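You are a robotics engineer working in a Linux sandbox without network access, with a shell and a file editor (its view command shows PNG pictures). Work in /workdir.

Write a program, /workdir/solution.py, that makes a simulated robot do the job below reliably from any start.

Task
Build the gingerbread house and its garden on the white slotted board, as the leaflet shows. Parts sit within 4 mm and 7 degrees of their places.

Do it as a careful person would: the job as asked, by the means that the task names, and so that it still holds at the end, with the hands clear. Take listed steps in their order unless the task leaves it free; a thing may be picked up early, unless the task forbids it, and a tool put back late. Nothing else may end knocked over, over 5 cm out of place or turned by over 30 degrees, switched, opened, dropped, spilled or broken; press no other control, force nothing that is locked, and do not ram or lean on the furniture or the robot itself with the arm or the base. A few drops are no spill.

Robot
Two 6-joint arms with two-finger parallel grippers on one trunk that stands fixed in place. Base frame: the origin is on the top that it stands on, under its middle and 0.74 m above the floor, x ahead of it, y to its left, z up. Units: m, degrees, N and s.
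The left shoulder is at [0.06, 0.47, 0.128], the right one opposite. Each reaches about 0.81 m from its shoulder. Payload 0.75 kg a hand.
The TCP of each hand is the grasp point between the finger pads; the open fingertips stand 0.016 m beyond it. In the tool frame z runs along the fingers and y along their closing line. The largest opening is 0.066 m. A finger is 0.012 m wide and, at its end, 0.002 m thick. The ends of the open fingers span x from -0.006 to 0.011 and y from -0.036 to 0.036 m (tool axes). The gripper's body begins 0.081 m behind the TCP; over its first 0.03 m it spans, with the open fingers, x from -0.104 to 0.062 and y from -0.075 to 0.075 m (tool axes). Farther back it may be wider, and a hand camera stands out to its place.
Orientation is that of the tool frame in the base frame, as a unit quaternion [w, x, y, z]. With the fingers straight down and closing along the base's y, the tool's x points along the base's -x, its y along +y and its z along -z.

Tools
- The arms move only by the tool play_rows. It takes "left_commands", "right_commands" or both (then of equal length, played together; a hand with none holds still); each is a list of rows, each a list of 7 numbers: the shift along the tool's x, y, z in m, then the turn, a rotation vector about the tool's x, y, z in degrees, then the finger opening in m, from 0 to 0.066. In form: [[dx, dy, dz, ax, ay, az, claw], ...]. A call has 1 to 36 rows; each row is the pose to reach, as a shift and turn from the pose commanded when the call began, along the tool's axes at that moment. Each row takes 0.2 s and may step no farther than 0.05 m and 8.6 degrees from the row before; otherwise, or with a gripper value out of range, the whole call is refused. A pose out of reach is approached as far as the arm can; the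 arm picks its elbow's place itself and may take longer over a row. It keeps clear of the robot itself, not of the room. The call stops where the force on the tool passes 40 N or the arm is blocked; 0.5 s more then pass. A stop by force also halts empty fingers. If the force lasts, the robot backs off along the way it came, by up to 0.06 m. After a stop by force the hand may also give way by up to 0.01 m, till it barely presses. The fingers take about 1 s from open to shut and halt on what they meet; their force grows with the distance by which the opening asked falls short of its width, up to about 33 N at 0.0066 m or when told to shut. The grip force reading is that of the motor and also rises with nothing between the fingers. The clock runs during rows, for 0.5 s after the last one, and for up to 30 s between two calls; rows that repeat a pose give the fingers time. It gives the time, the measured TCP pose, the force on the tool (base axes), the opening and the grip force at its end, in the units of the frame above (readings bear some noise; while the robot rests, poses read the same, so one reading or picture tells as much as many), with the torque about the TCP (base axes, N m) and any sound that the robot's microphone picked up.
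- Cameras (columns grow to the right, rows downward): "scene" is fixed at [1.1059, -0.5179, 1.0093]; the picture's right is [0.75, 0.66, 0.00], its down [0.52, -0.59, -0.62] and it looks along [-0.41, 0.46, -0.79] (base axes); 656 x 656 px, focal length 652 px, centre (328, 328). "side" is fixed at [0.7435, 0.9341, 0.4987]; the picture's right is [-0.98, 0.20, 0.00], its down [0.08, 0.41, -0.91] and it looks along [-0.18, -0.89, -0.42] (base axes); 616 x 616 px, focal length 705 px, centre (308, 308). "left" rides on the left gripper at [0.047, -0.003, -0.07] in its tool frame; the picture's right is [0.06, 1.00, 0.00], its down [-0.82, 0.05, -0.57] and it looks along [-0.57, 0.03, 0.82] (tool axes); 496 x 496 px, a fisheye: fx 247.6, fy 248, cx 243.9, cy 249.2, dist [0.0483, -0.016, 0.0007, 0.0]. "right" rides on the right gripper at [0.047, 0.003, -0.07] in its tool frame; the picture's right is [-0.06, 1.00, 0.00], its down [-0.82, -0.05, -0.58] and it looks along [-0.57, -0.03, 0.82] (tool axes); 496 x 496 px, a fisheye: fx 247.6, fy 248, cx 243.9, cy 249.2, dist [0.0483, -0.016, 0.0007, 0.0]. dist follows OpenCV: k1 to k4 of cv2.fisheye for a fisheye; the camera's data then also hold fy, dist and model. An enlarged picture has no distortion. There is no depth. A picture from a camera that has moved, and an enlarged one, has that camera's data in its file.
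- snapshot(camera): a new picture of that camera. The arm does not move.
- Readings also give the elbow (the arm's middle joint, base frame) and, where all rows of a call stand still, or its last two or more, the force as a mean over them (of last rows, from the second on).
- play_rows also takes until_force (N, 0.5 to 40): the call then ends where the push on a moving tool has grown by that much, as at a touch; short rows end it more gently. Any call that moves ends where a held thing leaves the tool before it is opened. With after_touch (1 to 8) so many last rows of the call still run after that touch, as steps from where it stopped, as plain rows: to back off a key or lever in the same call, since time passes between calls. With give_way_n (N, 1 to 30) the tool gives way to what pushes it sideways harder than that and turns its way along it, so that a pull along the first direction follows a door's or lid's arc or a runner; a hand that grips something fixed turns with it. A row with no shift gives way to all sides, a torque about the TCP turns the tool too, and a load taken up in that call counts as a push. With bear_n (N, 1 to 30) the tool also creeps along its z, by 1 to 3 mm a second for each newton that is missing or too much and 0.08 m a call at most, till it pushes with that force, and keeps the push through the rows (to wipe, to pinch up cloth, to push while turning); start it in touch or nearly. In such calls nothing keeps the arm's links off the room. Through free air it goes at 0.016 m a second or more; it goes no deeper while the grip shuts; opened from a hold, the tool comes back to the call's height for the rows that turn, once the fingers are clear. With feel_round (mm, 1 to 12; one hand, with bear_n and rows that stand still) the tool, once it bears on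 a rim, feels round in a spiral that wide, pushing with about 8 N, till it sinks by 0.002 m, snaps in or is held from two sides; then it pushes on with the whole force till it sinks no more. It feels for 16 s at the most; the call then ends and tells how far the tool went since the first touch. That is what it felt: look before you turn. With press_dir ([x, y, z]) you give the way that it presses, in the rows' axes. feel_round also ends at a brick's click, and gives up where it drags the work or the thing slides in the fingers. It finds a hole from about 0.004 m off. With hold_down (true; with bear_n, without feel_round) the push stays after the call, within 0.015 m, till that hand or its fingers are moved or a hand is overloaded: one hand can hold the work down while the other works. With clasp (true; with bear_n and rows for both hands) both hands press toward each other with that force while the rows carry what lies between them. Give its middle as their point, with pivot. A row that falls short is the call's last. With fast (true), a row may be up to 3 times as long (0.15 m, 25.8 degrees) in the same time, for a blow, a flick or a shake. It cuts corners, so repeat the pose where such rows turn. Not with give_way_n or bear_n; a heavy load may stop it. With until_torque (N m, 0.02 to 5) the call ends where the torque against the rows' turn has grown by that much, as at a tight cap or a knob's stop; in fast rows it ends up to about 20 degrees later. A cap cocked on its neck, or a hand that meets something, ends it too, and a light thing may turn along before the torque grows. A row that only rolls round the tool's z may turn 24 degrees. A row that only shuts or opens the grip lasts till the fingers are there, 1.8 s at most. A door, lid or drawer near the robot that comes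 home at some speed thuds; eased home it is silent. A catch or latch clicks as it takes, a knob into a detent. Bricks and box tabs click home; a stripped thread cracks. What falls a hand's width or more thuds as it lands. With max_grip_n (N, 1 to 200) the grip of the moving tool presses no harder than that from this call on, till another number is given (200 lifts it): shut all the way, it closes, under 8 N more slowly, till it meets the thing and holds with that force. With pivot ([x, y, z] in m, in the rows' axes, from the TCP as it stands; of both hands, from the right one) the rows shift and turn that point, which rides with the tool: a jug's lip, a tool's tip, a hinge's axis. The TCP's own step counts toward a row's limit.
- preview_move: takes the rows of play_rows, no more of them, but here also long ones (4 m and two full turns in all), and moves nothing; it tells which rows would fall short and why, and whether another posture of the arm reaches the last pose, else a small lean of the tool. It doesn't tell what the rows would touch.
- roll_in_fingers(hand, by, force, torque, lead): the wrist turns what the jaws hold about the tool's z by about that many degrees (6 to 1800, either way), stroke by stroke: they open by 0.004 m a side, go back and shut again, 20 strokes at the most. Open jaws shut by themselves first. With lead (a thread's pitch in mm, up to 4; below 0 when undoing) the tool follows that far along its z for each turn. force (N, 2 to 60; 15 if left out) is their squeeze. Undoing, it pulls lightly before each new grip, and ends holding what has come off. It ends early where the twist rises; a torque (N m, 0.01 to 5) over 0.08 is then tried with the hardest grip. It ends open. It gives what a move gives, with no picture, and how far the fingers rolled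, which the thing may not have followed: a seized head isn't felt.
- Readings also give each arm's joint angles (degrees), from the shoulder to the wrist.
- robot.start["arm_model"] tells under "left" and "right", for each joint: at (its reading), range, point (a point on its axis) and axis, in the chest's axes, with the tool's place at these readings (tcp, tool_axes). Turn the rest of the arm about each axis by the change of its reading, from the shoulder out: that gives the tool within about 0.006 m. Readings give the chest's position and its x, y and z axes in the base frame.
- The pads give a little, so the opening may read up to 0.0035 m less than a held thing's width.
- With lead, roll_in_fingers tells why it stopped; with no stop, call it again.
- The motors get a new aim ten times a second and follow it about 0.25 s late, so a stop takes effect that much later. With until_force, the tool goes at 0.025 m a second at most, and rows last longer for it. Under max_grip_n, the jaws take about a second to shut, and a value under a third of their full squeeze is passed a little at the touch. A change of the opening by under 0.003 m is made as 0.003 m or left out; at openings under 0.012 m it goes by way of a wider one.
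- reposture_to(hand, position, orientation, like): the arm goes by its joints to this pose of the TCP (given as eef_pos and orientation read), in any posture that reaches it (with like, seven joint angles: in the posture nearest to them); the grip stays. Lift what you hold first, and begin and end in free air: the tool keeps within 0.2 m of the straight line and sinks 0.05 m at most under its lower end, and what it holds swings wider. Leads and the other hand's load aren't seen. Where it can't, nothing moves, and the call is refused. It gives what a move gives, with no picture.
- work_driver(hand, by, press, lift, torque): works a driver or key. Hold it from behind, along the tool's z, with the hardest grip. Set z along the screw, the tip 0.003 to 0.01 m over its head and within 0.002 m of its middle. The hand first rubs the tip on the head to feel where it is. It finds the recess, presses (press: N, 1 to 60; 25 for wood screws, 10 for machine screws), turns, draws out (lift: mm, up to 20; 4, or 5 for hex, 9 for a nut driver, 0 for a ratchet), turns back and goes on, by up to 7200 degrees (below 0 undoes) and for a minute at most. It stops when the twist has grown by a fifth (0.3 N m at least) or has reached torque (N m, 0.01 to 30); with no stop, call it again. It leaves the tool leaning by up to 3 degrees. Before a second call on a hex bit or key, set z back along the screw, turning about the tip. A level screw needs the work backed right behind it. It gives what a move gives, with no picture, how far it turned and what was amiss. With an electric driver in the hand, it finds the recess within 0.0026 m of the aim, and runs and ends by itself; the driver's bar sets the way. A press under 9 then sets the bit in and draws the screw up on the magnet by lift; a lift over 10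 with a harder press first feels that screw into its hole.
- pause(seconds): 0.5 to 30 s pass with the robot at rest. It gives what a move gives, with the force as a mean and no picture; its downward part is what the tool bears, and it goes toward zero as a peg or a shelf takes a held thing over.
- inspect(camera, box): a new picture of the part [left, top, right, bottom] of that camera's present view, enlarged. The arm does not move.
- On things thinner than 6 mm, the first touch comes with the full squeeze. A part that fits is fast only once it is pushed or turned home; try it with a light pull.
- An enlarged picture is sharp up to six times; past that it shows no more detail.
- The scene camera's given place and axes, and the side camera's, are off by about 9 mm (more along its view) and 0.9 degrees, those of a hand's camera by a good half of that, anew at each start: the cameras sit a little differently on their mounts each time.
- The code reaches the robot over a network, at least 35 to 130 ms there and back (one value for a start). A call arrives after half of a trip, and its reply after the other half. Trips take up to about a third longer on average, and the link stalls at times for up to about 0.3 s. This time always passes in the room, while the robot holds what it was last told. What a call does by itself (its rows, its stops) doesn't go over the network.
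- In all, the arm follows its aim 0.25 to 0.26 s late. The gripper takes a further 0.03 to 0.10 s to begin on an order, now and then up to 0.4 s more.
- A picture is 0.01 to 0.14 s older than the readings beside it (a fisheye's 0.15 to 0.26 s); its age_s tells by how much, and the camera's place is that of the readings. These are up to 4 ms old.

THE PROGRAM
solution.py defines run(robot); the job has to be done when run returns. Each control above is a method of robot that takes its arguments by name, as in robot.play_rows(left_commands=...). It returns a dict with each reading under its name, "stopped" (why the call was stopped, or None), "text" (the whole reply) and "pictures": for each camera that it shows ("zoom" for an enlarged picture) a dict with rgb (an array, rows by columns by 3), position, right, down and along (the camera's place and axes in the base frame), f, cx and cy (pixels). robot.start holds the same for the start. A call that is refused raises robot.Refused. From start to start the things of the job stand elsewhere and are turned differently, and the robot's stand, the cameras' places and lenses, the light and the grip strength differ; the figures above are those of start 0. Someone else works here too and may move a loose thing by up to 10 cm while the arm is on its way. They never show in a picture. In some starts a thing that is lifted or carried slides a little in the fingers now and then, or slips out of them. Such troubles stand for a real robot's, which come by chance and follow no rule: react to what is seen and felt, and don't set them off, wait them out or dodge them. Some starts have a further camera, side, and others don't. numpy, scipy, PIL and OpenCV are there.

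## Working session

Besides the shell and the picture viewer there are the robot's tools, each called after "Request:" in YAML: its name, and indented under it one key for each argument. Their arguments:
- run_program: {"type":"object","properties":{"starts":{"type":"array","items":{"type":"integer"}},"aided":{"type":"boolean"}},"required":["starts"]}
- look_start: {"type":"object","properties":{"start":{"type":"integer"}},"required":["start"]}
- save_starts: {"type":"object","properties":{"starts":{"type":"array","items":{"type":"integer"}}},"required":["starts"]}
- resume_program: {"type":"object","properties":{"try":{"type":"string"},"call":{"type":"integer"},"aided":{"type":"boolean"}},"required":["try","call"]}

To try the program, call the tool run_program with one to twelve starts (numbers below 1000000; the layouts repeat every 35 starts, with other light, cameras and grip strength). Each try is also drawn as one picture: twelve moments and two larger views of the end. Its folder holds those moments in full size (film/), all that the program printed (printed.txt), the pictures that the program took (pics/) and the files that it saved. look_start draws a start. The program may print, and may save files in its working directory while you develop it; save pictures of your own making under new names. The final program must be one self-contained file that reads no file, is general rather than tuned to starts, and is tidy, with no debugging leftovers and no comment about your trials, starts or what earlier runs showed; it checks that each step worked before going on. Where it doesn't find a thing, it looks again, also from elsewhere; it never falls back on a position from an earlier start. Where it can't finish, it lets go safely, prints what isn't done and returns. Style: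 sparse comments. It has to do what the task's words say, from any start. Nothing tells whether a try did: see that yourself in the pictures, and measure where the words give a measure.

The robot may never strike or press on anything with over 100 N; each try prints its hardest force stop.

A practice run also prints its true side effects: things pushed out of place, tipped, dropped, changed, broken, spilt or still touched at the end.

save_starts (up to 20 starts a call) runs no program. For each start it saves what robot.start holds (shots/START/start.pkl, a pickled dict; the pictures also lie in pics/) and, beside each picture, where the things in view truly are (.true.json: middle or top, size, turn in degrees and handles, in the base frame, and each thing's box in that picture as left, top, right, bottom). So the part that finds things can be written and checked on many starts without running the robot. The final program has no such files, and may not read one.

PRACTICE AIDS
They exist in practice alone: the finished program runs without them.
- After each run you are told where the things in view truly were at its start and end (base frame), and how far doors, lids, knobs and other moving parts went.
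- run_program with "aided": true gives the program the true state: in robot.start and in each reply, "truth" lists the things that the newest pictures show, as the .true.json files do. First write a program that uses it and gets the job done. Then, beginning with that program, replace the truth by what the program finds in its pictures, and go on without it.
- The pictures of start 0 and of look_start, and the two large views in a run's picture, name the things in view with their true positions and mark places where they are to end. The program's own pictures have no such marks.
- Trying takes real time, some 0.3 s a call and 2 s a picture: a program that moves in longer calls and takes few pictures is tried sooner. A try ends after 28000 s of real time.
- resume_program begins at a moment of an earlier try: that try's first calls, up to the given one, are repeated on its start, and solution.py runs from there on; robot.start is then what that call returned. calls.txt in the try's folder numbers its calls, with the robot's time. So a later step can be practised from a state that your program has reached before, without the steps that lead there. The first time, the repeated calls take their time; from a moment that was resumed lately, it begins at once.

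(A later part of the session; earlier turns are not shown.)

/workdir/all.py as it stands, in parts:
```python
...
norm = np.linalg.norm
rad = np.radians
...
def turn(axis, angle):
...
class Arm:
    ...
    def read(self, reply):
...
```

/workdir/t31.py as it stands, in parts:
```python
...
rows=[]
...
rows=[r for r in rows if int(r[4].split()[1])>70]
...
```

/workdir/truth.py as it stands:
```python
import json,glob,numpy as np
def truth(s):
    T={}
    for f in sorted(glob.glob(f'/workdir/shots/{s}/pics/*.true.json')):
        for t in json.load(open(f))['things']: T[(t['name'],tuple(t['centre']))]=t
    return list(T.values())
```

```bash
cd /workdir && ls runs/019_start144 | grep -v '^rec' | head -50; ls runs/019_start144/film; cat lg.sh lf.sh show.py crop.py ed.py; cat dev.py | head -70; df -h . | tail -1
```

```text
calls.txt
cp_bench_left.pkl
cp_bench_right.pkl
cp_built.pkl
cp_step0.pkl
cp_step1.pkl
cp_step10.pkl
cp_step11.pkl
cp_step12.pkl
cp_step13.pkl
cp_step14.pkl
cp_step15.pkl
cp_step16.pkl
cp_step17.pkl
cp_step18.pkl
cp_step19.pkl
cp_step2.pkl
cp_step3.pkl
cp_step4.pkl
cp_step5.pkl
cp_step6.pkl
cp_step7.pkl
cp_step8.pkl
cp_step9.pkl
cp_survey.pkl
cp_trouble489.pkl
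film
film.png
log.txt
pics
printed.txt
solution.py
00_0s.png
01_71s.png
02_146s.png
03_221s.png
04_327s.png
05_505s.png
06_703s.png
07_846s.png
08_1051s.png
09_1230s.png
10_1337s.png
11_1400s.png
#!/bin/bash
# lg.sh RUN [regex] [from] [to]
awk -v a=${3:-0} -v b=${4:-999999} '$1+0>=a && $1+0<=b' /workdir/runs/$1/log.txt | grep -v -E '^ *[0-9]+ #' | grep -E "${2:-.}" | sed -E 's/ +/ /g; s/\[ /[/g; s/ \]/]/g; s/\. / /g; s/\.\]/]/g' | cut -c1-${W:-190}
#!/bin/bash
# lf.sh RUN from to : log with level 2 lines except follow
grep -v -E '^ *[0-9]+ #+ +(LAG|aim|route|follow)' /workdir/runs/$1/log.txt | awk -v a=$2 -v b=$3 '$1+0>=a && $1+0<=b' | sed -E 's/ +/ /g; s/\[ /[/g; s/ \]/]/g; s/\. / /g; s/\.\]/]/g' | cut -c1-${W:-170}
# show.py RUN size N[:view] ... : overlays of recorded fits
from dev import *
ims=[]; size=int(sys.argv[2])
for a in sys.argv[3:]:
    raw=a.endswith('r'); a=a.rstrip('r'); run=sys.argv[1]
    if '/' in a: run,a=a.split('/')
    V,B,A,d=rec(run,int(a.split(':')[0]))
    for v in (V if ':' not in a else [V[int(a.split(':')[1])]]):
        im=draw(v,[] if raw else B+[],B+(A if not v.shade else []),sp=5); cv2.putText(im,a,(8,40),0,1.3,(0,255,255),3); ims.append(im)
mont(ims,min(len(ims),1980//size),'v/a.png',size)
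# crop.py RUN kind size_mm N[:view][r] ... : overlays cropped round a thing (kind or x,y,z)
from dev import *
ims=[]; kind=sys.argv[2]; mm=float(sys.argv[3]); S=int(os.environ.get('S',400))
for a in sys.argv[4:]:
    raw=a.endswith('r'); a=a.rstrip('r'); run=sys.argv[1]
    if '/' in a: run,a=a.split('/')
    V,B,A,d=rec(run,int(a.split(':')[0]))
    c=np.array(eval(kind),float) if ',' in kind else [b for b in B if b.kind==kind.split('#')[0]][int((kind+'#0').split('#')[1])].centre
    for v in (V if ':' not in a else [V[int(a.split(':')[1])]]):
        u=v.project(c); h=mm/2*v.f[0]/norm(c-v.camera.T[:3,3]); k=S/2/h
        M=np.array([[k,0,S/2-k*u[0]],[0,k,S/2-k*u[1]]]); im=cv2.warpAffine(v.rgb[...,::-1].astype(np.uint8),M,(S,S),flags=cv2.INTER_CUBIC)
        for b in [] if raw else B:
            r=v.edges(b,B,6/k)
            for w,o in zip(v.project(apply(b.T,r[:,:3])),r[:,10]): cv2.circle(im,tuple(np.round((M@[*w,1])*16).astype(int)),16,(255,0,255) if o else (255,255,0),-1,cv2.LINE_AA,4)
        cv2.putText(im,a,(6,24),0,.8,(0,255,255),2); ims.append(im)
n=min(len(ims),1600//S); ims+=[ims[0]*0]*(-len(ims)%n)
cv2.imwrite('v/a.png',np.vstack([np.hstack(ims[i:i+n]) for i in range(0,len(ims),n)]))
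def _p(p): return '/workdir/'+(p if '.' in p else 'src/%s.py'%p)
def sub(p,*pairs):
    p=_p(p); s=open(p).read()
    for a,b in zip(pairs[::2],pairs[1::2]):
        assert s.count(a)==1,(p,a,s.count(a)); s=s.replace(a,b)
    open(p,'w').write(s)
def between(p,a,b,new):
    p=_p(p); s=open(p).read(); assert s.count(a)==1,(a,s.count(a)); i=s.index(a); j=s.index(b,i+1) if b else len(s)
    open(p,'w').write(s[:i]+new+s[j:])
import os
os.environ['OMP_NUM_THREADS']=os.environ['OPENBLAS_NUM_THREADS']='1'
import glob,json,pickle,time,sys
_src=''.join(open(f).read() for f in sorted(glob.glob('/workdir/src/[a-y]_*.py')))+open('/workdir/src/z_debug.txt').read()
open('/workdir/all.py','w').write(_src)
exec(compile(_src,'/workdir/all.py','exec'))
_LOG['f']=sys.stdout; _LOG['save']=False
from mont import mont
from truth import truth
def load(f):
    p=json.load(open(f[:-4]+'.json')); p['rgb']=cv2.imread(f)[...,::-1].copy(); return p
def start(s): return pickle.load(open(f'/workdir/shots/{s}/start.pkl','rb'))
def true_world(s):
    T=truth(s); b=[t for t in T if 'board' in t['name']][0]
    board=Body('board',at(b['centre'][0]*1e3,b['centre'][1]*1e3,0,b['yaw'])); B=[board]
    for rack,(k1,k2) in (('house rack',('door','ridge')),('garden rack',('notched tree','pointed tree'))):
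        P=[np.array([t for t in T if k in t['name']][0]['centre'][:2])*1e3 for k in (k1,k2)]
        Q=[dict(RACK_SEATS[rack])[k][:2,3] for k in (k1,k2)]
        yaw=np.arctan2(*(P[1]-P[0])[::-1])-np.arctan2(*(Q[1]-Q[0])[::-1]); R=turn(2,yaw)
        c=(P[0]+P[1])/2-R[:2,:2]@(Q[0]+Q[1])/2
        r=Body(rack,shift(*c)@R); B.append(r)
        B+=[Body(k,r.T@S,r) for k,S in RACK_SEATS[rack] if k in TAB]
    return B
def rpose(r,h):
    q=r[h+'_orientation']; T=shift(*np.array(r[h+'_eef_pos'])*1e3); T[:3,:3]=Rotation.from_quat([*q[1:],q[0]]).as_matrix(); return T
_s=start(0); camera_pose_rel=inv(rpose(_s,'right'))@camera_pose(_s['pictures']['right'])
def rec(run,n):
    d=pickle.load(open(glob.glob(f'/workdir/runs/{run}*/rec%03d.pkl'%n)[0],'rb')); V=[]
    for v in d['views']:
        p=dict(rgb=cv2.imdecode(v['jpg'],1)[...,::-1],f=v['f'][0],fy=v['f'][1],cx=v['c'][0]+.5,cy=v['c'][1]+.5,dist=v['dist'],model='fisheye' if v['dist'] is not None else None)
        S=[Body('arm',T,None,(FINGERS+PALM+LINKS)[i]) for T,i,m in v.get('shade',())]
        for b,x in zip(S,v.get('shade',())): b.margin=x[2]
        if 'shade' not in v and v['dist'] is not None: S=[Body('arm',v['T']@inv(camera_pose_rel)@shift(y=s*33),None,f) for s,f in zip((1,-1),FINGERS)]
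        V.append(View(p,Body('camera',v['T']),S))
    B=[Body(k,T) for k,T in d['things']]; A=[]
    for T,w,*_ in d['arms'].values():
        A+=[Body('finger',T@shift(y=s*w/2),None,f) for s,f in zip((1,-1),FINGERS)]+[Body('palm',T,None,p) for p in PALM[1:]]
    return V,B,A,d
/dev/vda        252G  5.2G   76G   7% /
```

```bash
cd /workdir && ls runs/019_start144/pics | tail -4; cat > p.py <<'E'
import cv2,glob,numpy as np
ims=[]
for s in (144,149,157,159):
    f=sorted(glob.glob(f'/workdir/runs/019_start{s}/film/*'))[-1]
    im=cv2.imread(f); print(im.shape); ims.append(cv2.resize(im,(800,int(800*im.shape[0]/im.shape[1]))))
cv2.imwrite('v/a.png',np.vstack([np.hstack(ims[:2]),np.hstack(ims[2:])]))
E
python3 p.py
```

```text
750_left.json
750_left.png
751_scene.json
751_scene.png
(400, 640, 3)
(400, 640, 3)
(400, 640, 3)
(400, 640, 3)
```

View /workdir/v/a.png

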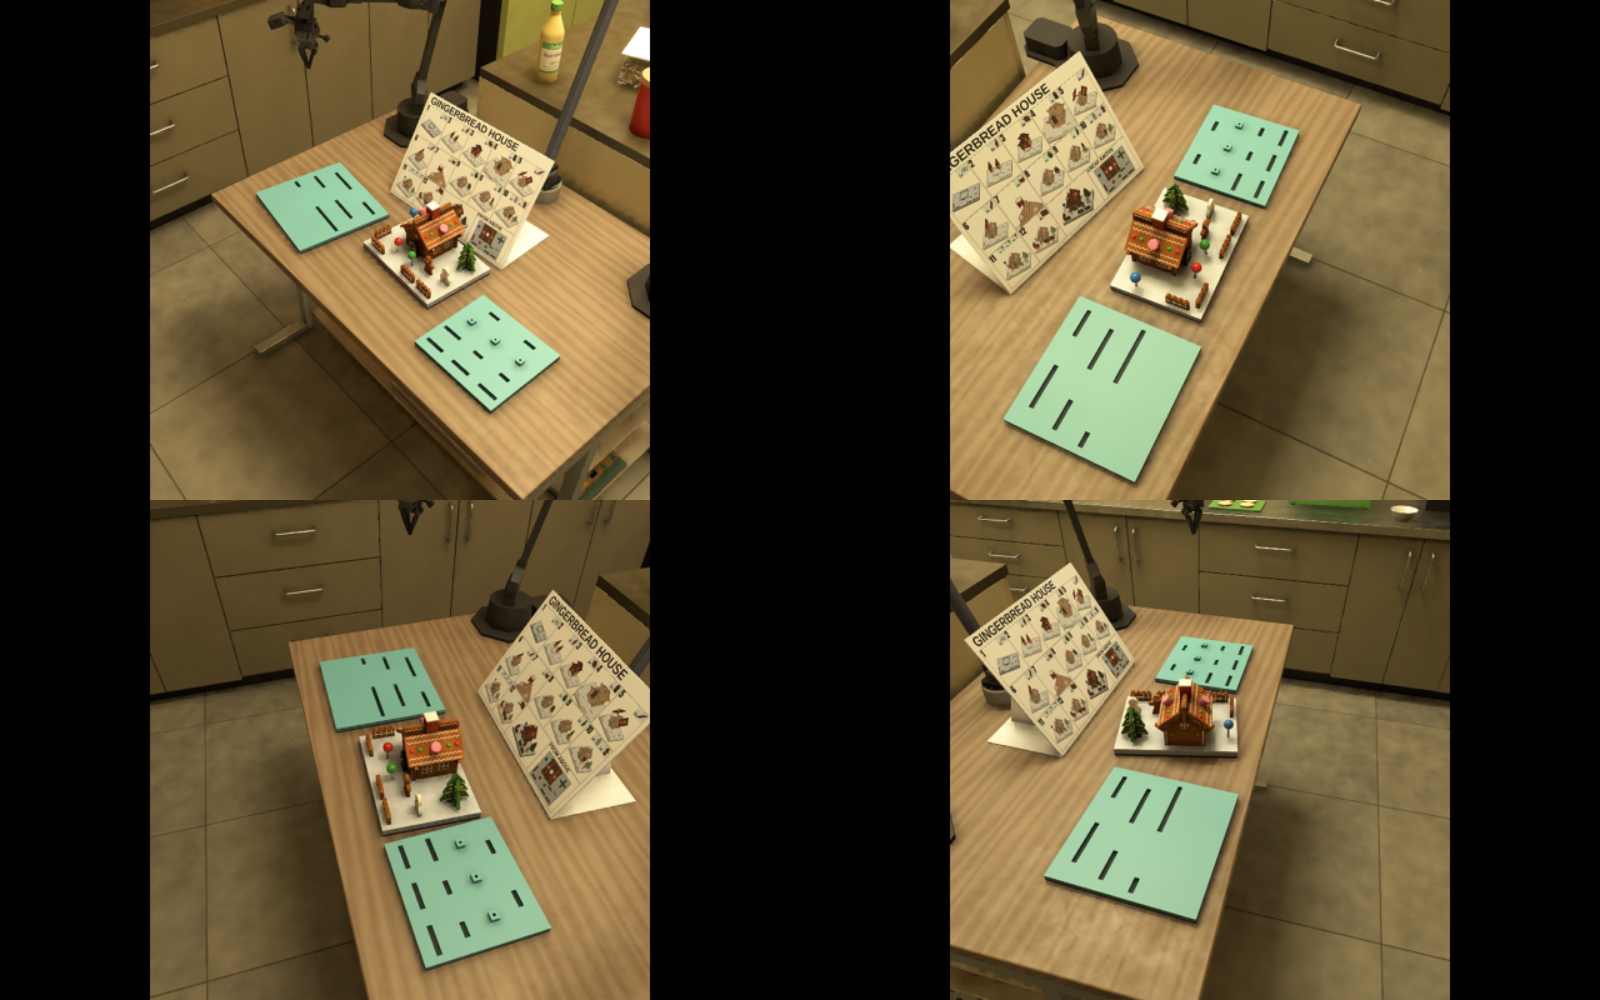

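```bash
cd /workdir && cat t31.py && python3 t31.py 2>&1 | cut -c1-170 | head -90; cat sim.py | head -80; cat simall.sh
```

```text
from dev import *
import re
rows=[]
for f in sorted(glob.glob('runs/01[679]_*/log.txt')):
    L=open(f).read().split('\n')
    for i,l in enumerate(L):
        m=re.match(r' *\d+ +PUSH (board|house rack|garden rack) \[(.*?)\] to .*\(\'(\w+)\', array\(\[(.*?)\]\), array\(\[(.*?)\]\), array\(\[(.*?)\]\)',l)
        if not m: continue
        j=next((j for j in range(i+1,len(L)) if ' pushed ' in L[j] or 'PUSH' in L[j] or 'TROUBLE' in L[j]),None)
        if j is None or 'pushed' not in L[j]: continue
        o=next(l for l in L[j:] if 'observe' in l); n=int(o.split('rec')[-1])
        d=pickle.load(open(f[:-7]+'rec%03d.pkl'%n,'rb')); after=[T for k,T in d['things'] if k==m[1]][0]
        v=np.array(m[2].split(),float); before=at(v[0],v[1],0,v[5]); c=np.r_[eval(m[4]),0]; half=SHAPES[m[1]].high
        k=0 if abs(abs(c[0])-half[0])<.1 else 1; nrm=np.zeros(3); nrm[k]=-np.sign(c[k]); t=np.cross(UP,nrm)
        gone=np.array(re.findall(r'\[(.*?)\]',L[j])[1].split(),float); gone[2]=0
        tip=apply(before,c)+gone; slip=(apply(inv(after),tip)-c)
        Rm=blend(before,after,.5)[:3,:3]; mv=apply(after,c)-apply(before,c)
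        sl=np.degrees(np.arctan2(gone@Rm@t,gone@Rm@nrm)); ac=np.degrees(np.arctan2(mv@Rm@t,mv@Rm@nrm))
        pred=slid(Body(m[1],before),apply(before,c)[None,:2],gone[None,:2])[0,-1]
        rows.append((abs(sl),f[5:17],m[1][:5],m[3][0],'len %d slant %.0f actual %.0f slip %.0f pen %.0f'%(norm(gone),sl,ac,slip@t,slip@nrm),'tool',np.round(eval(m[5])).astype(int),'dyaw %.0f pred %.0f'%(np.degrees(wrap(yaw_of(after)-yaw_of(before))),np.degrees(wrap(yaw_of(pred)-yaw_of(before))))))
rows=[r for r in rows if int(r[4].split()[1])>70]
for r in sorted(rows,key=lambda r:-r[0])[:44]: print(*r[2:])
board r len 144 slant -34 actual -8 slip -64 pen -4 tool [-47   0 174] dyaw -0 pred 9
board l len 164 slant 33 actual 6 slip 75 pen -0 tool [  0 -15   0] dyaw -0 pred -7
board l len 218 slant -27 actual -7 slip -74 pen -2 tool [  0 -45   0] dyaw 3 pred 4
house r len 185 slant -27 actual -25 slip -6 pen 4 tool [ 39  16 -91] dyaw 1 pred -3
garde l len 171 slant 25 actual 24 slip 4 pen 0 tool [  0  28 178] dyaw -1 pred 0
garde l len 160 slant 25 actual 0 slip 66 pen 0 tool [  23  -28 -174] dyaw 8 pred 0
board l len 130 slant -25 actual -5 slip -44 pen -1 tool [-66 -25 158] dyaw -4 pred 2
board l len 127 slant -24 actual -5 slip -42 pen -3 tool [ 17 -45  -7] dyaw -4 pred 1
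garde l len 83 slant 24 actual -8 slip 36 pen 55 tool [-24   0 178] dyaw 1 pred 0
board l len 190 slant 24 actual 6 slip 59 pen -1 tool [-47   0 174] dyaw -3 pred -6
board r len 122 slant -23 actual -2 slip -43 pen -17 tool [  0 -30   0] dyaw -1 pred 5
house r len 164 slant -23 actual -22 slip -5 pen 4 tool [ 26   2 -91] dyaw 6 pred 6
garde l len 183 slant 23 actual 17 slip 22 pen 3 tool [  0  28 178] dyaw -2 pred -2
board l len 136 slant -23 actual 4 slip -61 pen -1 tool [-47   0 174] dyaw -8 pred -1
house r len 158 slant -22 actual -5 slip -47 pen 2 tool [ 18 -15  -2] dyaw -3 pred -1
board l len 203 slant -22 actual -13 slip -31 pen -3 tool [  0 -45   0] dyaw -0 pred -2
board l len 163 slant -22 actual -5 slip -48 pen -5 tool [ 18 -30  -5] dyaw -7 pred -1
garde l len 168 slant 21 actual 1 slip 58 pen -0 tool [-18 -15   2] dyaw 2 pred -2
house r len 167 slant -21 actual -19 slip -4 pen -1 tool [ 18 -15  -2] dyaw 4 pred 2
board l len 124 slant -21 actual -16 slip -10 pen -0 tool [ 18 -30  -5] dyaw -2 pred 1
garde l len 182 slant 21 actual 2 slip 59 pen 0 tool [  23  -28 -174] dyaw 2 pred -2
board l len 189 slant -20 actual -7 slip -42 pen -2 tool [-45 -26 167] dyaw -5 pred -1
house r len 119 slant -20 actual -8 slip -26 pen -1 tool [ 18 -15  -2] dyaw -1 pred 2
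board l len 107 slant -20 actual -5 slip -29 pen -2 tool [ 18 -15  -2] dyaw -4 pred -1
garde l len 130 slant 20 actual -8 slip 62 pen 1 tool [-35 -14   5] dyaw 10 pred 2
house r len 185 slant -20 actual -20 slip -1 pen 3 tool [ 14 -14  89] dyaw 7 pred 4
board l len 132 slant -20 actual 7 slip -62 pen -0 tool [-45 -26 167] dyaw -6 pred 2
garde l len 72 slant 20 actual 19 slip 3 pen 5 tool [ 24   0 178] dyaw -11 pred -11
garde l len 138 slant 20 actual -3 slip 54 pen -1 tool [  23  -28 -174] dyaw 11 pred 5
board l len 205 slant -20 actual -10 slip -34 pen -2 tool [-45 -26 167] dyaw -2 pred 0
board l len 101 slant -19 actual 1 slip -34 pen -1 tool [-23 -28 174] dyaw -6 pred -1
house r len 131 slant -19 actual -18 slip -2 pen 2 tool [ 26   2 -91] dyaw 3 pred 1
garde l len 156 slant 18 actual 1 slip 46 pen -1 tool [-24   0 178] dyaw 2 pred -2
house r len 206 slant -18 actual -17 slip -2 pen 2 tool [18  0  0] dyaw 3 pred 0
board l len 109 slant -17 actual -11 slip -13 pen 0 tool [-47   0 174] dyaw -4 pred -1
board l len 164 slant -17 actual -16 slip -1 pen -3 tool [  0 -45   0] dyaw 0 pred 0
garde l len 156 slant 17 actual -2 slip 51 pen 0 tool [-18 -15   2] dyaw 5 pred 1
board r len 197 slant -17 actual -7 slip -34 pen -1 tool [-18 -30   5] dyaw 9 pred 4
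garde l len 161 slant 16 actual -1 slip 48 pen -1 tool [  23  -28 -174] dyaw 6 pred 1
garde l len 192 slant 15 actual 1 slip 46 pen 1 tool [-18 -15   2] dyaw 1 pred -0
house r len 191 slant -15 actual -15 slip -2 pen 3 tool [ 26   2 -91] dyaw 4 pred -3
house r len 204 slant -15 actual -15 slip -1 pen 2 tool [ 26   2 -91] dyaw 3 pred -3
board l len 161 slant -15 actual 1 slip -45 pen -1 tool [-23 -28 174] dyaw -9 pred -1
garde l len 196 slant 15 actual 4 slip 40 pen 42 tool [-24   0 178] dyaw 1 pred 0
# kinematic dry run: sim.py START | checkpoint.pkl
from dev import *
class Fake:
    class Refused(Exception): pass
    def __init__(s,n): s.start=start(n)
def perfect(job):
    rows=[0]
    class F:
        sound=True; views=[0,0]
        def share(s,*a,**k): return 1.
        def seen(s,*a,**k): return 99
    job.observe=lambda *a:F(); job.glance=job.overview=job.zoom=lambda *a:None; job.robot.n=0; job.lost=[]
    def lose(p):
        if p.parent is None:
            T=p.T; d=T[:3,2]*[1,1,0]
            if p.kind in LOLLIPOPS: p.T=shift(*apply(T,(0,0,STICK))[:2],BALL)@turn(2,np.arctan2(d[1],d[0]))@turn(1,rad(80.3))@shift(z=-STICK)
            else: p.T=shift(*T[:2,3])@turn(2,yaw_of(T))
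    job.lose=lose; job.tell_sides=job.audit=lambda *a:None; job.inspect=job.withdraw; job.persist=lambda f,*a:f(*a)
    for arm in job.arms.values():
        def follow(path,opening=None,touching=False,force=None,arm=arm):
            if not touching:
                c=room(arm,np.array(path),job.others(arm.held),arm.width if opening is None else opening,5,arm.held)[3:]
                if len(c) and c.min()<0: print('      TOUCH %.1f'%c.min(),c.argmin(),len(c),traceback.extract_stack()[-3].name)
            rows[0]+=len(path); arm.locate(np.array(path[-1])); arm.aim=arm.q
            if opening is not None: arm.opening=opening; arm.width=arm.width if arm.held else opening
        def grip(o,arm=arm,**k): arm.width=o if o else sys._getframe(1).f_locals.get('width',0); arm.opening=o
        arm.follow=follow; arm.grip=grip; arm.in_step=True
    return rows
import dev
_log=dev.log
def _flog(*a,level=1):
    if level==1 and str(a[0])[:2]!='  ' and a[0]!='RESULT' or a[0]=='  detour': _log(*a)
dev.log=_flog; dev.astray=lambda *a:(0,0)
for a in sys.argv[1:]:
    print('=====',a)
    if a.isdigit():
        job=Job(Fake(int(a))); B=job.things=true_world(int(a)); B.append(Body('leaflet',at(min(300,B[0].T[0,3]-160),0)))
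        h,g=[job.named(k)[0] for k in RACK_SEATS]
        B+=[Body('roof',h.T@at(90,-70,14,70),h),Body('roof',h.T@at(110,80,14,10),h),Body('chimney',h.T@at(20,-40,14,30),h),Body('blue lollipop',g.T@at(-26,0,5),g),
            Body('red lollipop',g.T@at(0,170,2.7,100)@turn(1,rad(81))),Body('green lollipop',g.T@at(-130,0,2.7,10)@turn(1,rad(-81)))]
        job.home={b:b.T for b in job.named(*BASES)}
    else: job=restore(Counter(Fake(0)),a)
    rows=perfect(job)
    try: job.work()
    except Exception: print(traceback.format_exc()[-700:])
    print('rows',rows,[round(float(miss(b.T,job.home[b]))) for b in job.home])
#!/bin/bash
# simall.sh cp... : dry runs, two at a time
printf '%s\n' "$@" | xargs -P2 -I{} sh -c 'python3 sim.py {} > v/sim_$(echo {} | tr "/" "_").txt 2>&1'
for a in "$@"; do grep -h -E "${G:-=====|rows|Error|Interrupted:|Awkward:|Failed:|TOUCH|ASIDE|FETCH.*(lolli|chim)|bench}" v/sim_$(echo $a | tr "/" "_").txt | sed -E 's/ +/ /g; s/ lollipop//; s/\. / /g; s/\[ /[/g' | cut -c1-110; done
```

```bash
cd /workdir && python3 - <<'E'
s=open('t31.py').read()
s=s.replace("rows.append((abs(sl)","""Rt=Rotation.from_rotvec(rad(eval(m[5]))).as_matrix()
        fa=min(itertools.product((-15,0,15,30,45),(-35,-18,0,18,35),(0,90,180,270)),key=lambda p:norm((turn(0,rad(p[1]))@turn(1,rad(-p[0]))@turn(2,rad(p[2])))[:3,:3]-Rt))
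        if norm(gone)>60 and abs(sl)>9: R2.append((fa[2]%180 and 90 or fa[2],fa[0],round(float(1-ac/sl),1)))
        rows.append((abs(sl)""").replace("rows=[]\n","rows=[];R2=[]\n",1)
s=s[:s.index("rows=[r for")]+"""
for k,g in itertools.groupby(sorted(R2),key=lambda r:r[:2]): print('roll,forward',k,[r[2] for r in g])
"""
open('t32.py','w').write(s)
E
python3 t32.py
```

```text
roll,forward (0, 0) [0.0]
roll,forward (0, 15) [0.1, 0.6, 0.6, 0.7, 0.8, 0.8, 0.8, 0.9, 0.9, 0.9, 0.9, 1.1, 1.4]
roll,forward (0, 30) [-0.1, 0.2, 0.6, 0.8, 0.9]
roll,forward (0, 45) [0.0, 0.4, 0.6, 0.7, 0.7, 0.8]
roll,forward (90, 0) [-0.0]
roll,forward (90, 15) [0.0, 0.0, -0.0, 0.0, 0.0, 0.0, 0.0, 0.1, 0.2]
roll,forward (180, -15) [0.0]
roll,forward (180, 0) [0.0, 0.0, 0.3]
roll,forward (180, 15) [-1.7, 0.6, 0.8, 0.8, 0.8, 0.9, 1.0, 1.0, 1.0, 1.1, 1.1, 1.2, 1.2, 1.3, 1.7]
roll,forward (180, 30) [0.4, 0.5, 0.5, 0.6, 0.8, 0.8, 1.0, 1.2, 1.4, 1.4]
roll,forward (180, 45) [0.6, 0.8]
```

```bash
cd /workdir && ./lg.sh 019_start149 'chimney|TROUBLE|audit|CHECKPOINT (survey|bench|step[78])' | head -70; cat runs/019_start149/printed.txt | head -20; python3 -c "
from truth import truth
import os
print(os.listdir('shots')[:50])
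for t in truth(149%35):
    if 'chim' in t['name'] or 'roof' in t['name']: print(t)"
```

```text
 94 seek ['roof', 'roof', 'chimney'] rec 5
 130 find chimney 0.62 [701.8 -193.9 22.1 -0.4 -17.5 -16.1] 17.49
 130 seek ['chimney'] rec 8
 147 find chimney 0.49 [701.3 -189.8 13.3 2.4 -5.5 -35.5] 5.91
 147 seek ['chimney'] rec 10
 163 find chimney 0.53 [701.4 -189.3 12.6 1.6 -9 -39.9] 8.98
 163 seek ['chimney'] rec 12
 188 find chimney 0.65 [700.4 -192.4 25.8 26.2 -8.3 -2.7] 27.46
 188 seek ['chimney'] rec 15
 208 find chimney 0.63 [693.4 -194.6 28.7 2 -41.3 120.8] 33.83
 208 seek ['chimney'] rec 17
 240 find chimney 0.53 [700.3 -194.3 21.8 -8.5 -25.7 134.3] 21.17
 240 seek ['chimney'] rec 19
 260 find chimney -0.12 [553.3 -266.6 0.1 0.1 -0 0.7] 0.06
 260 seek ['chimney'] rec 22
 291 find chimney 0.58 [365.9 -395.9 4.7 -3 -22.2 76.7] 20.70
 291 seek ['chimney'] rec 25
 314 find chimney 0.42 [626.7 -138.6 28.4 89.6 -20.3 -31.6] 90.30
 314 seek ['chimney'] rec 28
 318 CHECKPOINT survey call 66 cpu 69 robot t 178.00
 516 seek ['chimney'] rec 39
 700 CHECKPOINT bench_right call 216 cpu 127 robot t 471.10
1170 CHECKPOINT step7 call 362 cpu 157 robot t 749.30
1170 TROUBLE step Interrupted('no chimney is to be found') call 362 at ['step']
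1190 audit roof 0.33 334.00 0.81 0.21
1207 find chimney 0.11 [555.5 -267.8 -0.6 -1.1 2.6 -3.8] 2.78
1207 seek ['chimney'] rec 86
1223 find chimney 0.45 [342.5 -4.9 9.6 68.3 -12.4 -25.2] 68.73
1223 seek ['chimney'] rec 88
1248 find chimney 0.71 [258.8 -238.5 9.7 61.9 32.3 58.5] 66.32
1248 seek ['chimney'] rec 90
1274 find chimney -0.50 [553 -266.7 -0.3 -0.4 -0.1 0.5] 0.40
1274 seek ['chimney'] rec 93
1292 find chimney 0.47 [478.7 153.6 12.9 83.4 31 26.7] 87.88
1292 seek ['chimney'] rec 96
1316 find chimney 0.56 [320.8 -176.4 3 0.1 12.4 -78.1] 11.48
1316 seek ['chimney'] rec 99
1323 TROUBLE step Interrupted('no chimney is to be found') call 397 at ['step']
1333 audit roof 0.33 334.00 0.82 0.21
1353 find chimney 0.14 [323.2 -144.7 26.8 84.7 19.3 10.9] 86.68
1353 seek ['chimney'] rec 105
1368 find chimney 0.51 [346 -144.4 27.9 64.4 -18.5 -24.4] 66.44
1368 seek ['chimney'] rec 107
1390 find chimney 0.76 [264.5 -238.1 10 19.5 68.5 -35.4] 69.85
1404 FETCH chimney inf 4.31 [0 0 18] tilt 150.00
1404 ASIDE chimney 4.31 table [260 -330 12] tilt 80.00 [0 0 21]
1416 observe h share 0.74 315 wider 1 3 | chimney 0.01/78 [0.1 -1.2 0.1 0.2 -0.2 0.5] rec 110
1416 TROUBLE step Missing(<<run_path>.Body object at 0x7f9e5efa9050>) chimney call 416 at ['step', 'fetch', 'set_aside', 'pick']
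1433 audit roof 0.33 334.00 0.83 0.21
1455 find chimney 1.36 [329.2 -446.9 13.2 25.8 -115.4 -116.5] 89.97
1469 FETCH chimney inf 13.70 [0 0 18] tilt 150.00
1469 ASIDE chimney 13.70 table [260 -280 12] tilt 90.00 [0 0 16.5]
1477 observe h share 0.94 415 | chimney 0.71/73 [0.4 -0.2 -0 -0.8 1.3 3.6] rec 117
1497 observe hs share 0.69 292 wider 1 3 | chimney 0.45/145 [-2.9 0.1 0.1 -0.3 0.1 -2.2] rec 118
1516 observe hs share 0.74 568 | chimney 0.70/197 [-0.1 -0.1 0 -0.6 0.8 -1.2] rec 119
1517 FETCH chimney 4.84 inf [0 0 24] tilt 70.00
1531 observe h share 0.83 165 | chimney 0.66/70 [1.9 0.6 0.6 0.7 -1 0.7] rec 120
1569 observe hs share 0.67 851 wider 1 3 | chimney 0.41/141 [-0.2 -3.5 -2.2 -1.9 -0.2 0.1] rec 121
1599 observe hs share 0.64 909 | chimney 0.61/154 [-0.1 0.5 0.2 2.2 -0.1 0.4] rec 122
1619 observe hs share 0.66 1153 wider 1 2 | chimney 0.52/182 [2.7 1.8 -0.1 2.4 -0.3 0.9] rec 123
1619 RESULT chimney [0.7 1 -0.5 2.1 -0.4 0.4] 1
1619 CHECKPOINT step8 call 473 cpu 251 robot t 1029.80
1657 observe shhsss share 0.82 5703 wider 1 3 | chimney 0.42/227 [-1.1 -0.8 -0.5 -1.7 1.4 -1.8] rec 128
1657 audit chimney 0.34 229.00 0.47 0.31
1916 CHECKPOINT bench_left call 568 cpu 290 robot t 1213.50
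2952 audit roof 0.24 320.00 0.75 0.10
['3', '39', '23', '33', '8', '5', '17', '35', '26', '27', '21', '9', '2', '11', '25', '13', '6', '14', '19', '29', '30', '24', '36', '7', '0', '31', '22', '20', '10', '18', '15', '32', '37', '12', '16', '4', '38', '1', '28', '34']
{'name': 'gingerbread roof', 'centre': [0.642, -0.305, 0.026], 'size': [0.118, 0.063, 0.024], 'yaw': -3.0, 'tilt': 0, 'foot_top_z': [0.014, 0.038], 'box': [391, 455, 543, 508]}
{'name': 'gingerbread roof', 'centre': [0.652, -0.172, 0.026], 'size': [0.118, 0.063, 0.024], 'yaw': -34.0, 'tilt': 0, 'foot_top_z': [0.014, 0.038], 'box': [384, 390, 521, 445]}
{'name': 'gingerbread chimney', 'centre': [0.366, -0.397, 0.012], 'size': [0.024, 0.024, 0.033], 'yaw': 94.0, 'tilt': 90, 'foot_top_z': [0.0, 0.024], 'box': [75, 527, 130, 576]}
```

```bash
cd /workdir && ./lf.sh 019_start149 0 320 | grep -E 'chim|base|observe' | head -40; python3 show.py 019_start149 490 1r 8r 22r 25r
```

```text
 50 base garden rack 0.75 [515.3 324.2 0 0 0 0.4]
 51 base house rack 0.91 [519.1 -273.8 0 0 0 0.7]
 52 base board 0.81 [526.9 31.5 0 0 0 90.1]
 53 observe s share 0.83 979 | garden rack 0.60/123 [2.1 -4.4 0 0 0 0.2] | house rack 0.88/174 [3 0.3 0 0 0 0.2] | camera 0.00/0 [-2.4 -2.8 5.9 -0.3 0.1 -0.4] rec 1
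 53 base leaflet 0.78 [290.1 8 0 0 0 -16.9]
 65 observe ssss share 0.86 4590 | garden rack 0.63/639 [-1.2 2 0 0 0 -0.2] | camera 0.00/0 [0.4 9.1 2.8 0.4 -0 0.1] rec 2
 72 observe h share 0.85 521 rec 3
 79 observe h share 0.73 686 | tool 0.00/0 [-2.9 0.9 -0.7 -0.2 0 -0.3] rec 4
 94 seek ['roof', 'roof', 'chimney'] rec 5
 110 observe h share 0.85 422 | tool 0.00/0 [-1.2 0.6 2.6 1 -1.9 -1.7] rec 6
 117 observe h share 0.92 520 | tool 0.00/0 [-2 -1.6 1.8 0.1 0.5 0.4] rec 7
 128 # chimney 0.09 -0.36 75.00 [553.64 -264.78 17.07] 1.93 -4.15
 130 # chimney 0.31 0.31 119.00 [696.9 -193.04 37.83] 17.49 -2.31
 130 # chimney 0.23 0.31 123.00 [695.54 -195.97 41.15] 17.40 2.17
 130 # chimney 0.25 0.26 144.00 [691.98 -305.07 40.9] 5.75 2.57
 130 find chimney 0.62 [701.8 -193.9 22.1 -0.4 -17.5 -16.1] 17.49
 130 seek ['chimney'] rec 8
 139 observe h share 0.75 609 | tool 0.00/0 [-2.3 -2.5 1.3 0.3 -0.2 0.1] rec 9
 141 # chimney 0.09 -0.28 86.00 [552.06 -263.6 16.21] 3.05 -3.58
 147 # chimney 0.23 0.25 145.00 [691.27 -190.06 40.07] 19.74 -0.67
 147 # chimney 0.27 0.23 117.00 [699.63 -190.02 29.69] 5.91 -1.17
 147 # chimney 0.26 0.22 124.00 [695.96 -300.03 28.9] 7.27 -2.63
 147 find chimney 0.49 [701.3 -189.8 13.3 2.4 -5.5 -35.5] 5.91
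 147 seek ['chimney'] rec 10
 155 observe h share 0.90 627 | tool 0.00/0 [0.8 1.5 -1.1 -0.4 0.2 -0.3] rec 11
 157 # chimney 0.12 -0.21 91.00 [551.97 -263.8 16.47] 3.01 -3.79
 163 # chimney 0.28 0.25 134.00 [698.82 -188.83 28.91] 8.98 -2.48
 163 # chimney 0.27 0.22 182.00 [683.54 -194.74 38.83] 9.65 -0.45
 163 # chimney 0.21 0.21 190.00 [683.52 -303.99 38.64] 15.06 -0.94
 163 find chimney 0.53 [701.4 -189.3 12.6 1.6 -9 -39.9] 8.98
 163 seek ['chimney'] rec 12
 175 observe h share 0.93 642 rec 13
 180 observe h share 0.84 771 rec 14
 182 # chimney 0.07 -0.44 78.00 [553.46 -266.28 16.65] 0.25 -3.89
 188 # chimney 0.30 0.35 125.00 [697.9 -199.59 40.41] 27.46 -1.25
 188 # chimney 0.31 0.32 132.00 [688.42 -300.66 38.5] 9.69 -0.12
 188 # chimney 0.27 0.30 131.00 [692.45 -300.66 37.64] 13.32 -2.50
 188 find chimney 0.65 [700.4 -192.4 25.8 26.2 -8.3 -2.7] 27.46
 188 seek ['chimney'] rec 15
 195 observe h share 0.72 404 rec 16
```

View /workdir/v/a.png

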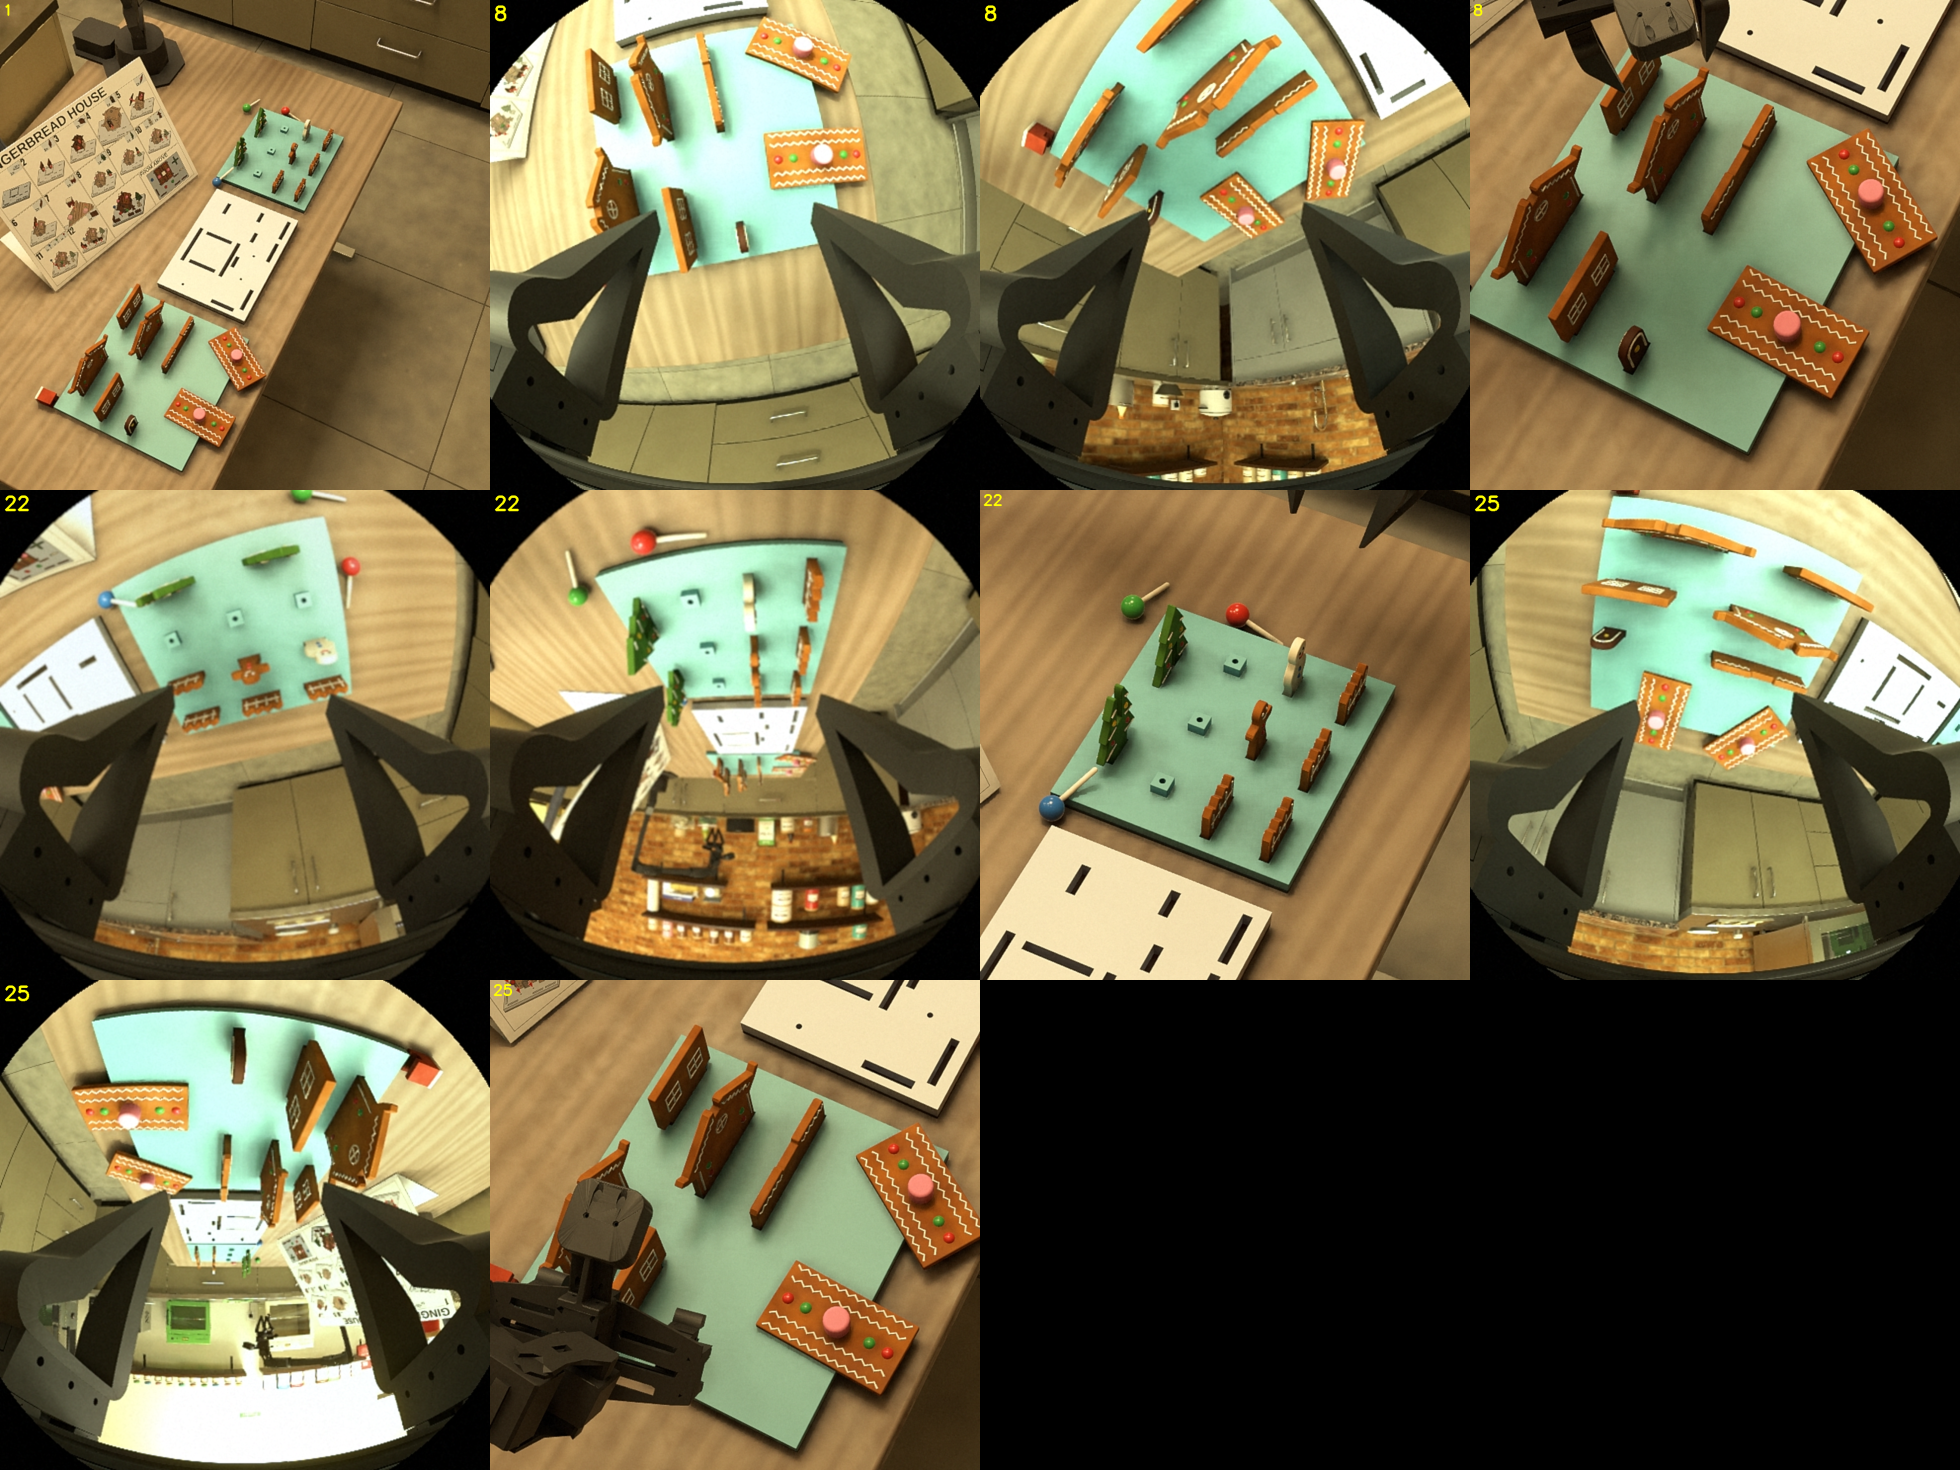

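```bash
cd /workdir && for s in 160 159 144 157; do echo == $s; ./lg.sh 019_start$s 'TROUBLE|DONE' | cut -c1-200; done; t=$(./lg.sh 019_start160 'stay still' | head -1 | awk '{print $1}'); ./lf.sh 019_start160 $((t-260)) $t | tail -22;  t=$(./lg.sh 019_start159 'not go in' | head -1 | awk '{print $1}'); ./lf.sh 019_start159 $((t-420)) $t | tail -50
```

```text
== 160
 260 TROUBLE slide Awkward('the blue lollipop does not stay still in the hand') call 57 at ['slide', 'stow', 'set_aside', 'lay']
 549 TROUBLE step Interrupted('out of reach') call 162 at ['step', 'fit_in', 'slot_in', 'hover', 'carry', 'move', 'straight']
 609 TROUBLE step Interrupted('the wall cannot be brought to its place') call 180 at ['step', 'fetch']
 625 TROUBLE step Interrupted('the wall cannot be brought to its place') call 185 at ['step', 'fetch']
 634 TROUBLE step Interrupted('the wall cannot be brought to its place') call 189 at ['step', 'fetch']
== 159
1073 TROUBLE step Awkward('the chimney does not go in') call 359 at ['step', 'fit_in']
1331 TROUBLE slide Interrupted('the fingertip does not get down beside the board') call 448 at ['slide', 'push']
2284 DONE [6, 5, 14]
== 144
1494 TROUBLE step Interrupted('no free way') call 489 at ['step', 'fetch', 'pick', 'travel', 'route']
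2132 DONE [18, 13, 31]
== 157
2362 DONE [5, 6, 21]
 raise Interrupted('the %s cannot be brought to its place' % part.kind)
<run_path>.Interrupted: the wall cannot be brought to its place

During handling of the above exception, another exception occurred:

Traceback (most recent call last):
 File "solution.py", line 2323, in run
 job.work()
 ~~~~~~~~^^
 File "solution.py", line 2212, in work
 self.build(right, BUILDING) #I
 ~~~~~~~~~~^^^^^^^^^^^^^^^^^
 File "solution.py", line 2191, in build
 self.persist(self.step, arm, i)
 ~~~~~~~~~~~~^^^^^^^^^^^^^^^^^^^
 File "solution.py", line 2089, in persist
 troubled(self, action, trouble) #D
 ~~~~~~~~^^^^^^^^^^^^^^^^^^^^^^^
 File "solution.py", line 2302, in troubled
 raise Abort()
<run_path>.Abort

 765 observe h share 0.91 440 | roof 0.86/130 [-0.1 -0.1 -0.3 0.3 -0.2 0.1] rec 51
 768 gripped 19.40 27.10 [-1.2 -1.9 -0.8 -0 -0.2 -0.1]
 782 observe hs share 0.75 399 | roof 0.68/139 [-0.2 0.8 -0.2 0.7 0.9 -1.1] rec 52
 786 above [0.2 3.7 4 0.2 0.2 0.3] 1.00
 789 laid [-0.3 0.4 0.9 -0.2 -0.2 0.1] [-8.2, -2.9, 0.3]
 797 observe hs share 0.79 612 | roof 0.80/149 [0.7 0.1 -0.8 -0.5 0.9 -0.5] rec 53
 797 RESULT roof [0.4 0.6 0 -0.7 0.7 -0.4] 0
 797 CHECKPOINT step6 call 290 cpu 98 robot t 561.50
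 798 FETCH ridge 2.04 inf [18 0 36] tilt 0.00
 810 observe h share 0.84 602 | ridge 0.87/134 [0 0.6 -0 0.9 0.1 -0.1] rec 54
 814 gripped 6.90 26.70 [0.3 0.3 0.9 0 -0.1 -0.1]
 831 observe hs share 0.74 1358 | ridge 0.87/298 [2 -0.1 -1.4 -0.1 0.1 -0.1] rec 55
 836 above [0 0] [0.83 0.51 28] [0.1 0.1 0.2]
 838 touched [1.05 -0.19 21.5] [7.5, 5.9, 1.8]
 843 pressed [2.49 -0.55 -2.61] [3.6, 3.9, 8.0]
 851 observe hs share 0.74 1695 | ridge 0.83/269 [-2.5 0.4 1.4 -0.1 0.6 -0.2] rec 56
 851 RESULT ridge [-0 -0.2 -1.1 -0.2 0.4 0.2] 0
 851 CHECKPOINT step7 call 308 cpu 102 robot t 589.30
 852 FETCH chimney 1.20 inf [0 0 21] tilt 10.00
 864 observe h share 0.99 591 wider 5 2 | chimney 0.92/76 [-1.1 -0.4 5.5 -1.2 -1 0.1] rec 57
 869 gripped 22.10 26.90 [0.2 0.7 2 -0.1 0.1 0.1]
 900 observe hs share 0.76 1348 wider 1 3 | chimney 0.34/91 [1.1 0.4 -1.2 0.2 -3.5 -0.1] rec 58
 900 sides [np.float64(34.06218719482422), np.float64(33.73324680328369)]
 908 above [0 0] [-0.3 -0.71 16.07] [0.2 0.1 0.2]
 912 touched [-0.63 -1.11 6.67] [0.7, 1.8, 2.1]
 916 pressed [-2.33 0.22 3.42] [3.8, 0.2, 12.6]
 924 wiggled [-2.48 1.05 3.97] [3.4, 2.0, 5.3]
 936 observe hs share 0.74 1271 | chimney 0.59/82 [0.3 0.3 -0 0.2 -0.6 -0.1] rec 59
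 936 sides [np.float64(36.47964096069336), np.float64(33.90284824371338)]
 942 above [0 0] [-0.32 -1 15.28] [-0.4 0.2 0.2]
 945 touched [-0.09 -0.08 6.98] [0.8, 1.7, 1.9]
 950 pressed [-1.63 1.1 3.17] [3.6, 1.8, 13.1]
 958 wiggled [-1.54 0.88 3.89] [3.0, 1.6, 5.9]
 969 observe hs share 0.75 1250 | chimney 0.68/79 [1.6 0.1 0.1 0.3 -3.3 0.1] rec 60
 970 sides [np.float64(40.428826332092285), np.float64(38.42894744873047)]
 974 above [-0 0] [-0.73 -0.16 15.88] [-0.1 -0.1 0.1]
 977 touched [0.28 0.13 7.3] [0.9, 0.3, 2.8]
 981 pressed [-1.52 1.26 3.88] [3.0, 1.6, 12.5]
 990 wiggled [-1.2 1.07 4.33] [5.7, 3.1, 6.6]
1002 observe hs share 0.74 1179 | chimney 0.65/81 [0.1 0.1 -0.4 0.4 -0.2 -0.4] rec 61
1002 sides [np.float64(37.254037857055664), np.float64(38.292380809783936)]
1032 observe hs share 0.75 1251 | chimney 0.59/157 [0.2 -1.9 -3.7 -4 0 -0.1] rec 62
1032 sides [np.float64(84.3023567199707), np.float64(101.50976371765137)]
1063 observe hs share 0.74 1291 | chimney 0.77/75 [-1.7 -0.3 3.3 -0.5 3.7 0.3] rec 63
1063 sides [np.float64(45.91202211380005), np.float64(40.89455318450928)]
1063 display 3.72 17.00 0.40
1072 observe hs share 0.78 984 | chimney 0.64/156 [-2.2 0.8 -1 0.8 3.5 -0.1] rec 64
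1073 sides [np.float64(82.5811653137207), np.float64(62.0051155090332)]
1073 TROUBLE step Awkward('the chimney does not go in') call 359 at ['step', 'fit_in']
1073 CHECKPOINT trouble359 call 359 cpu 116 robot t 687.40
```

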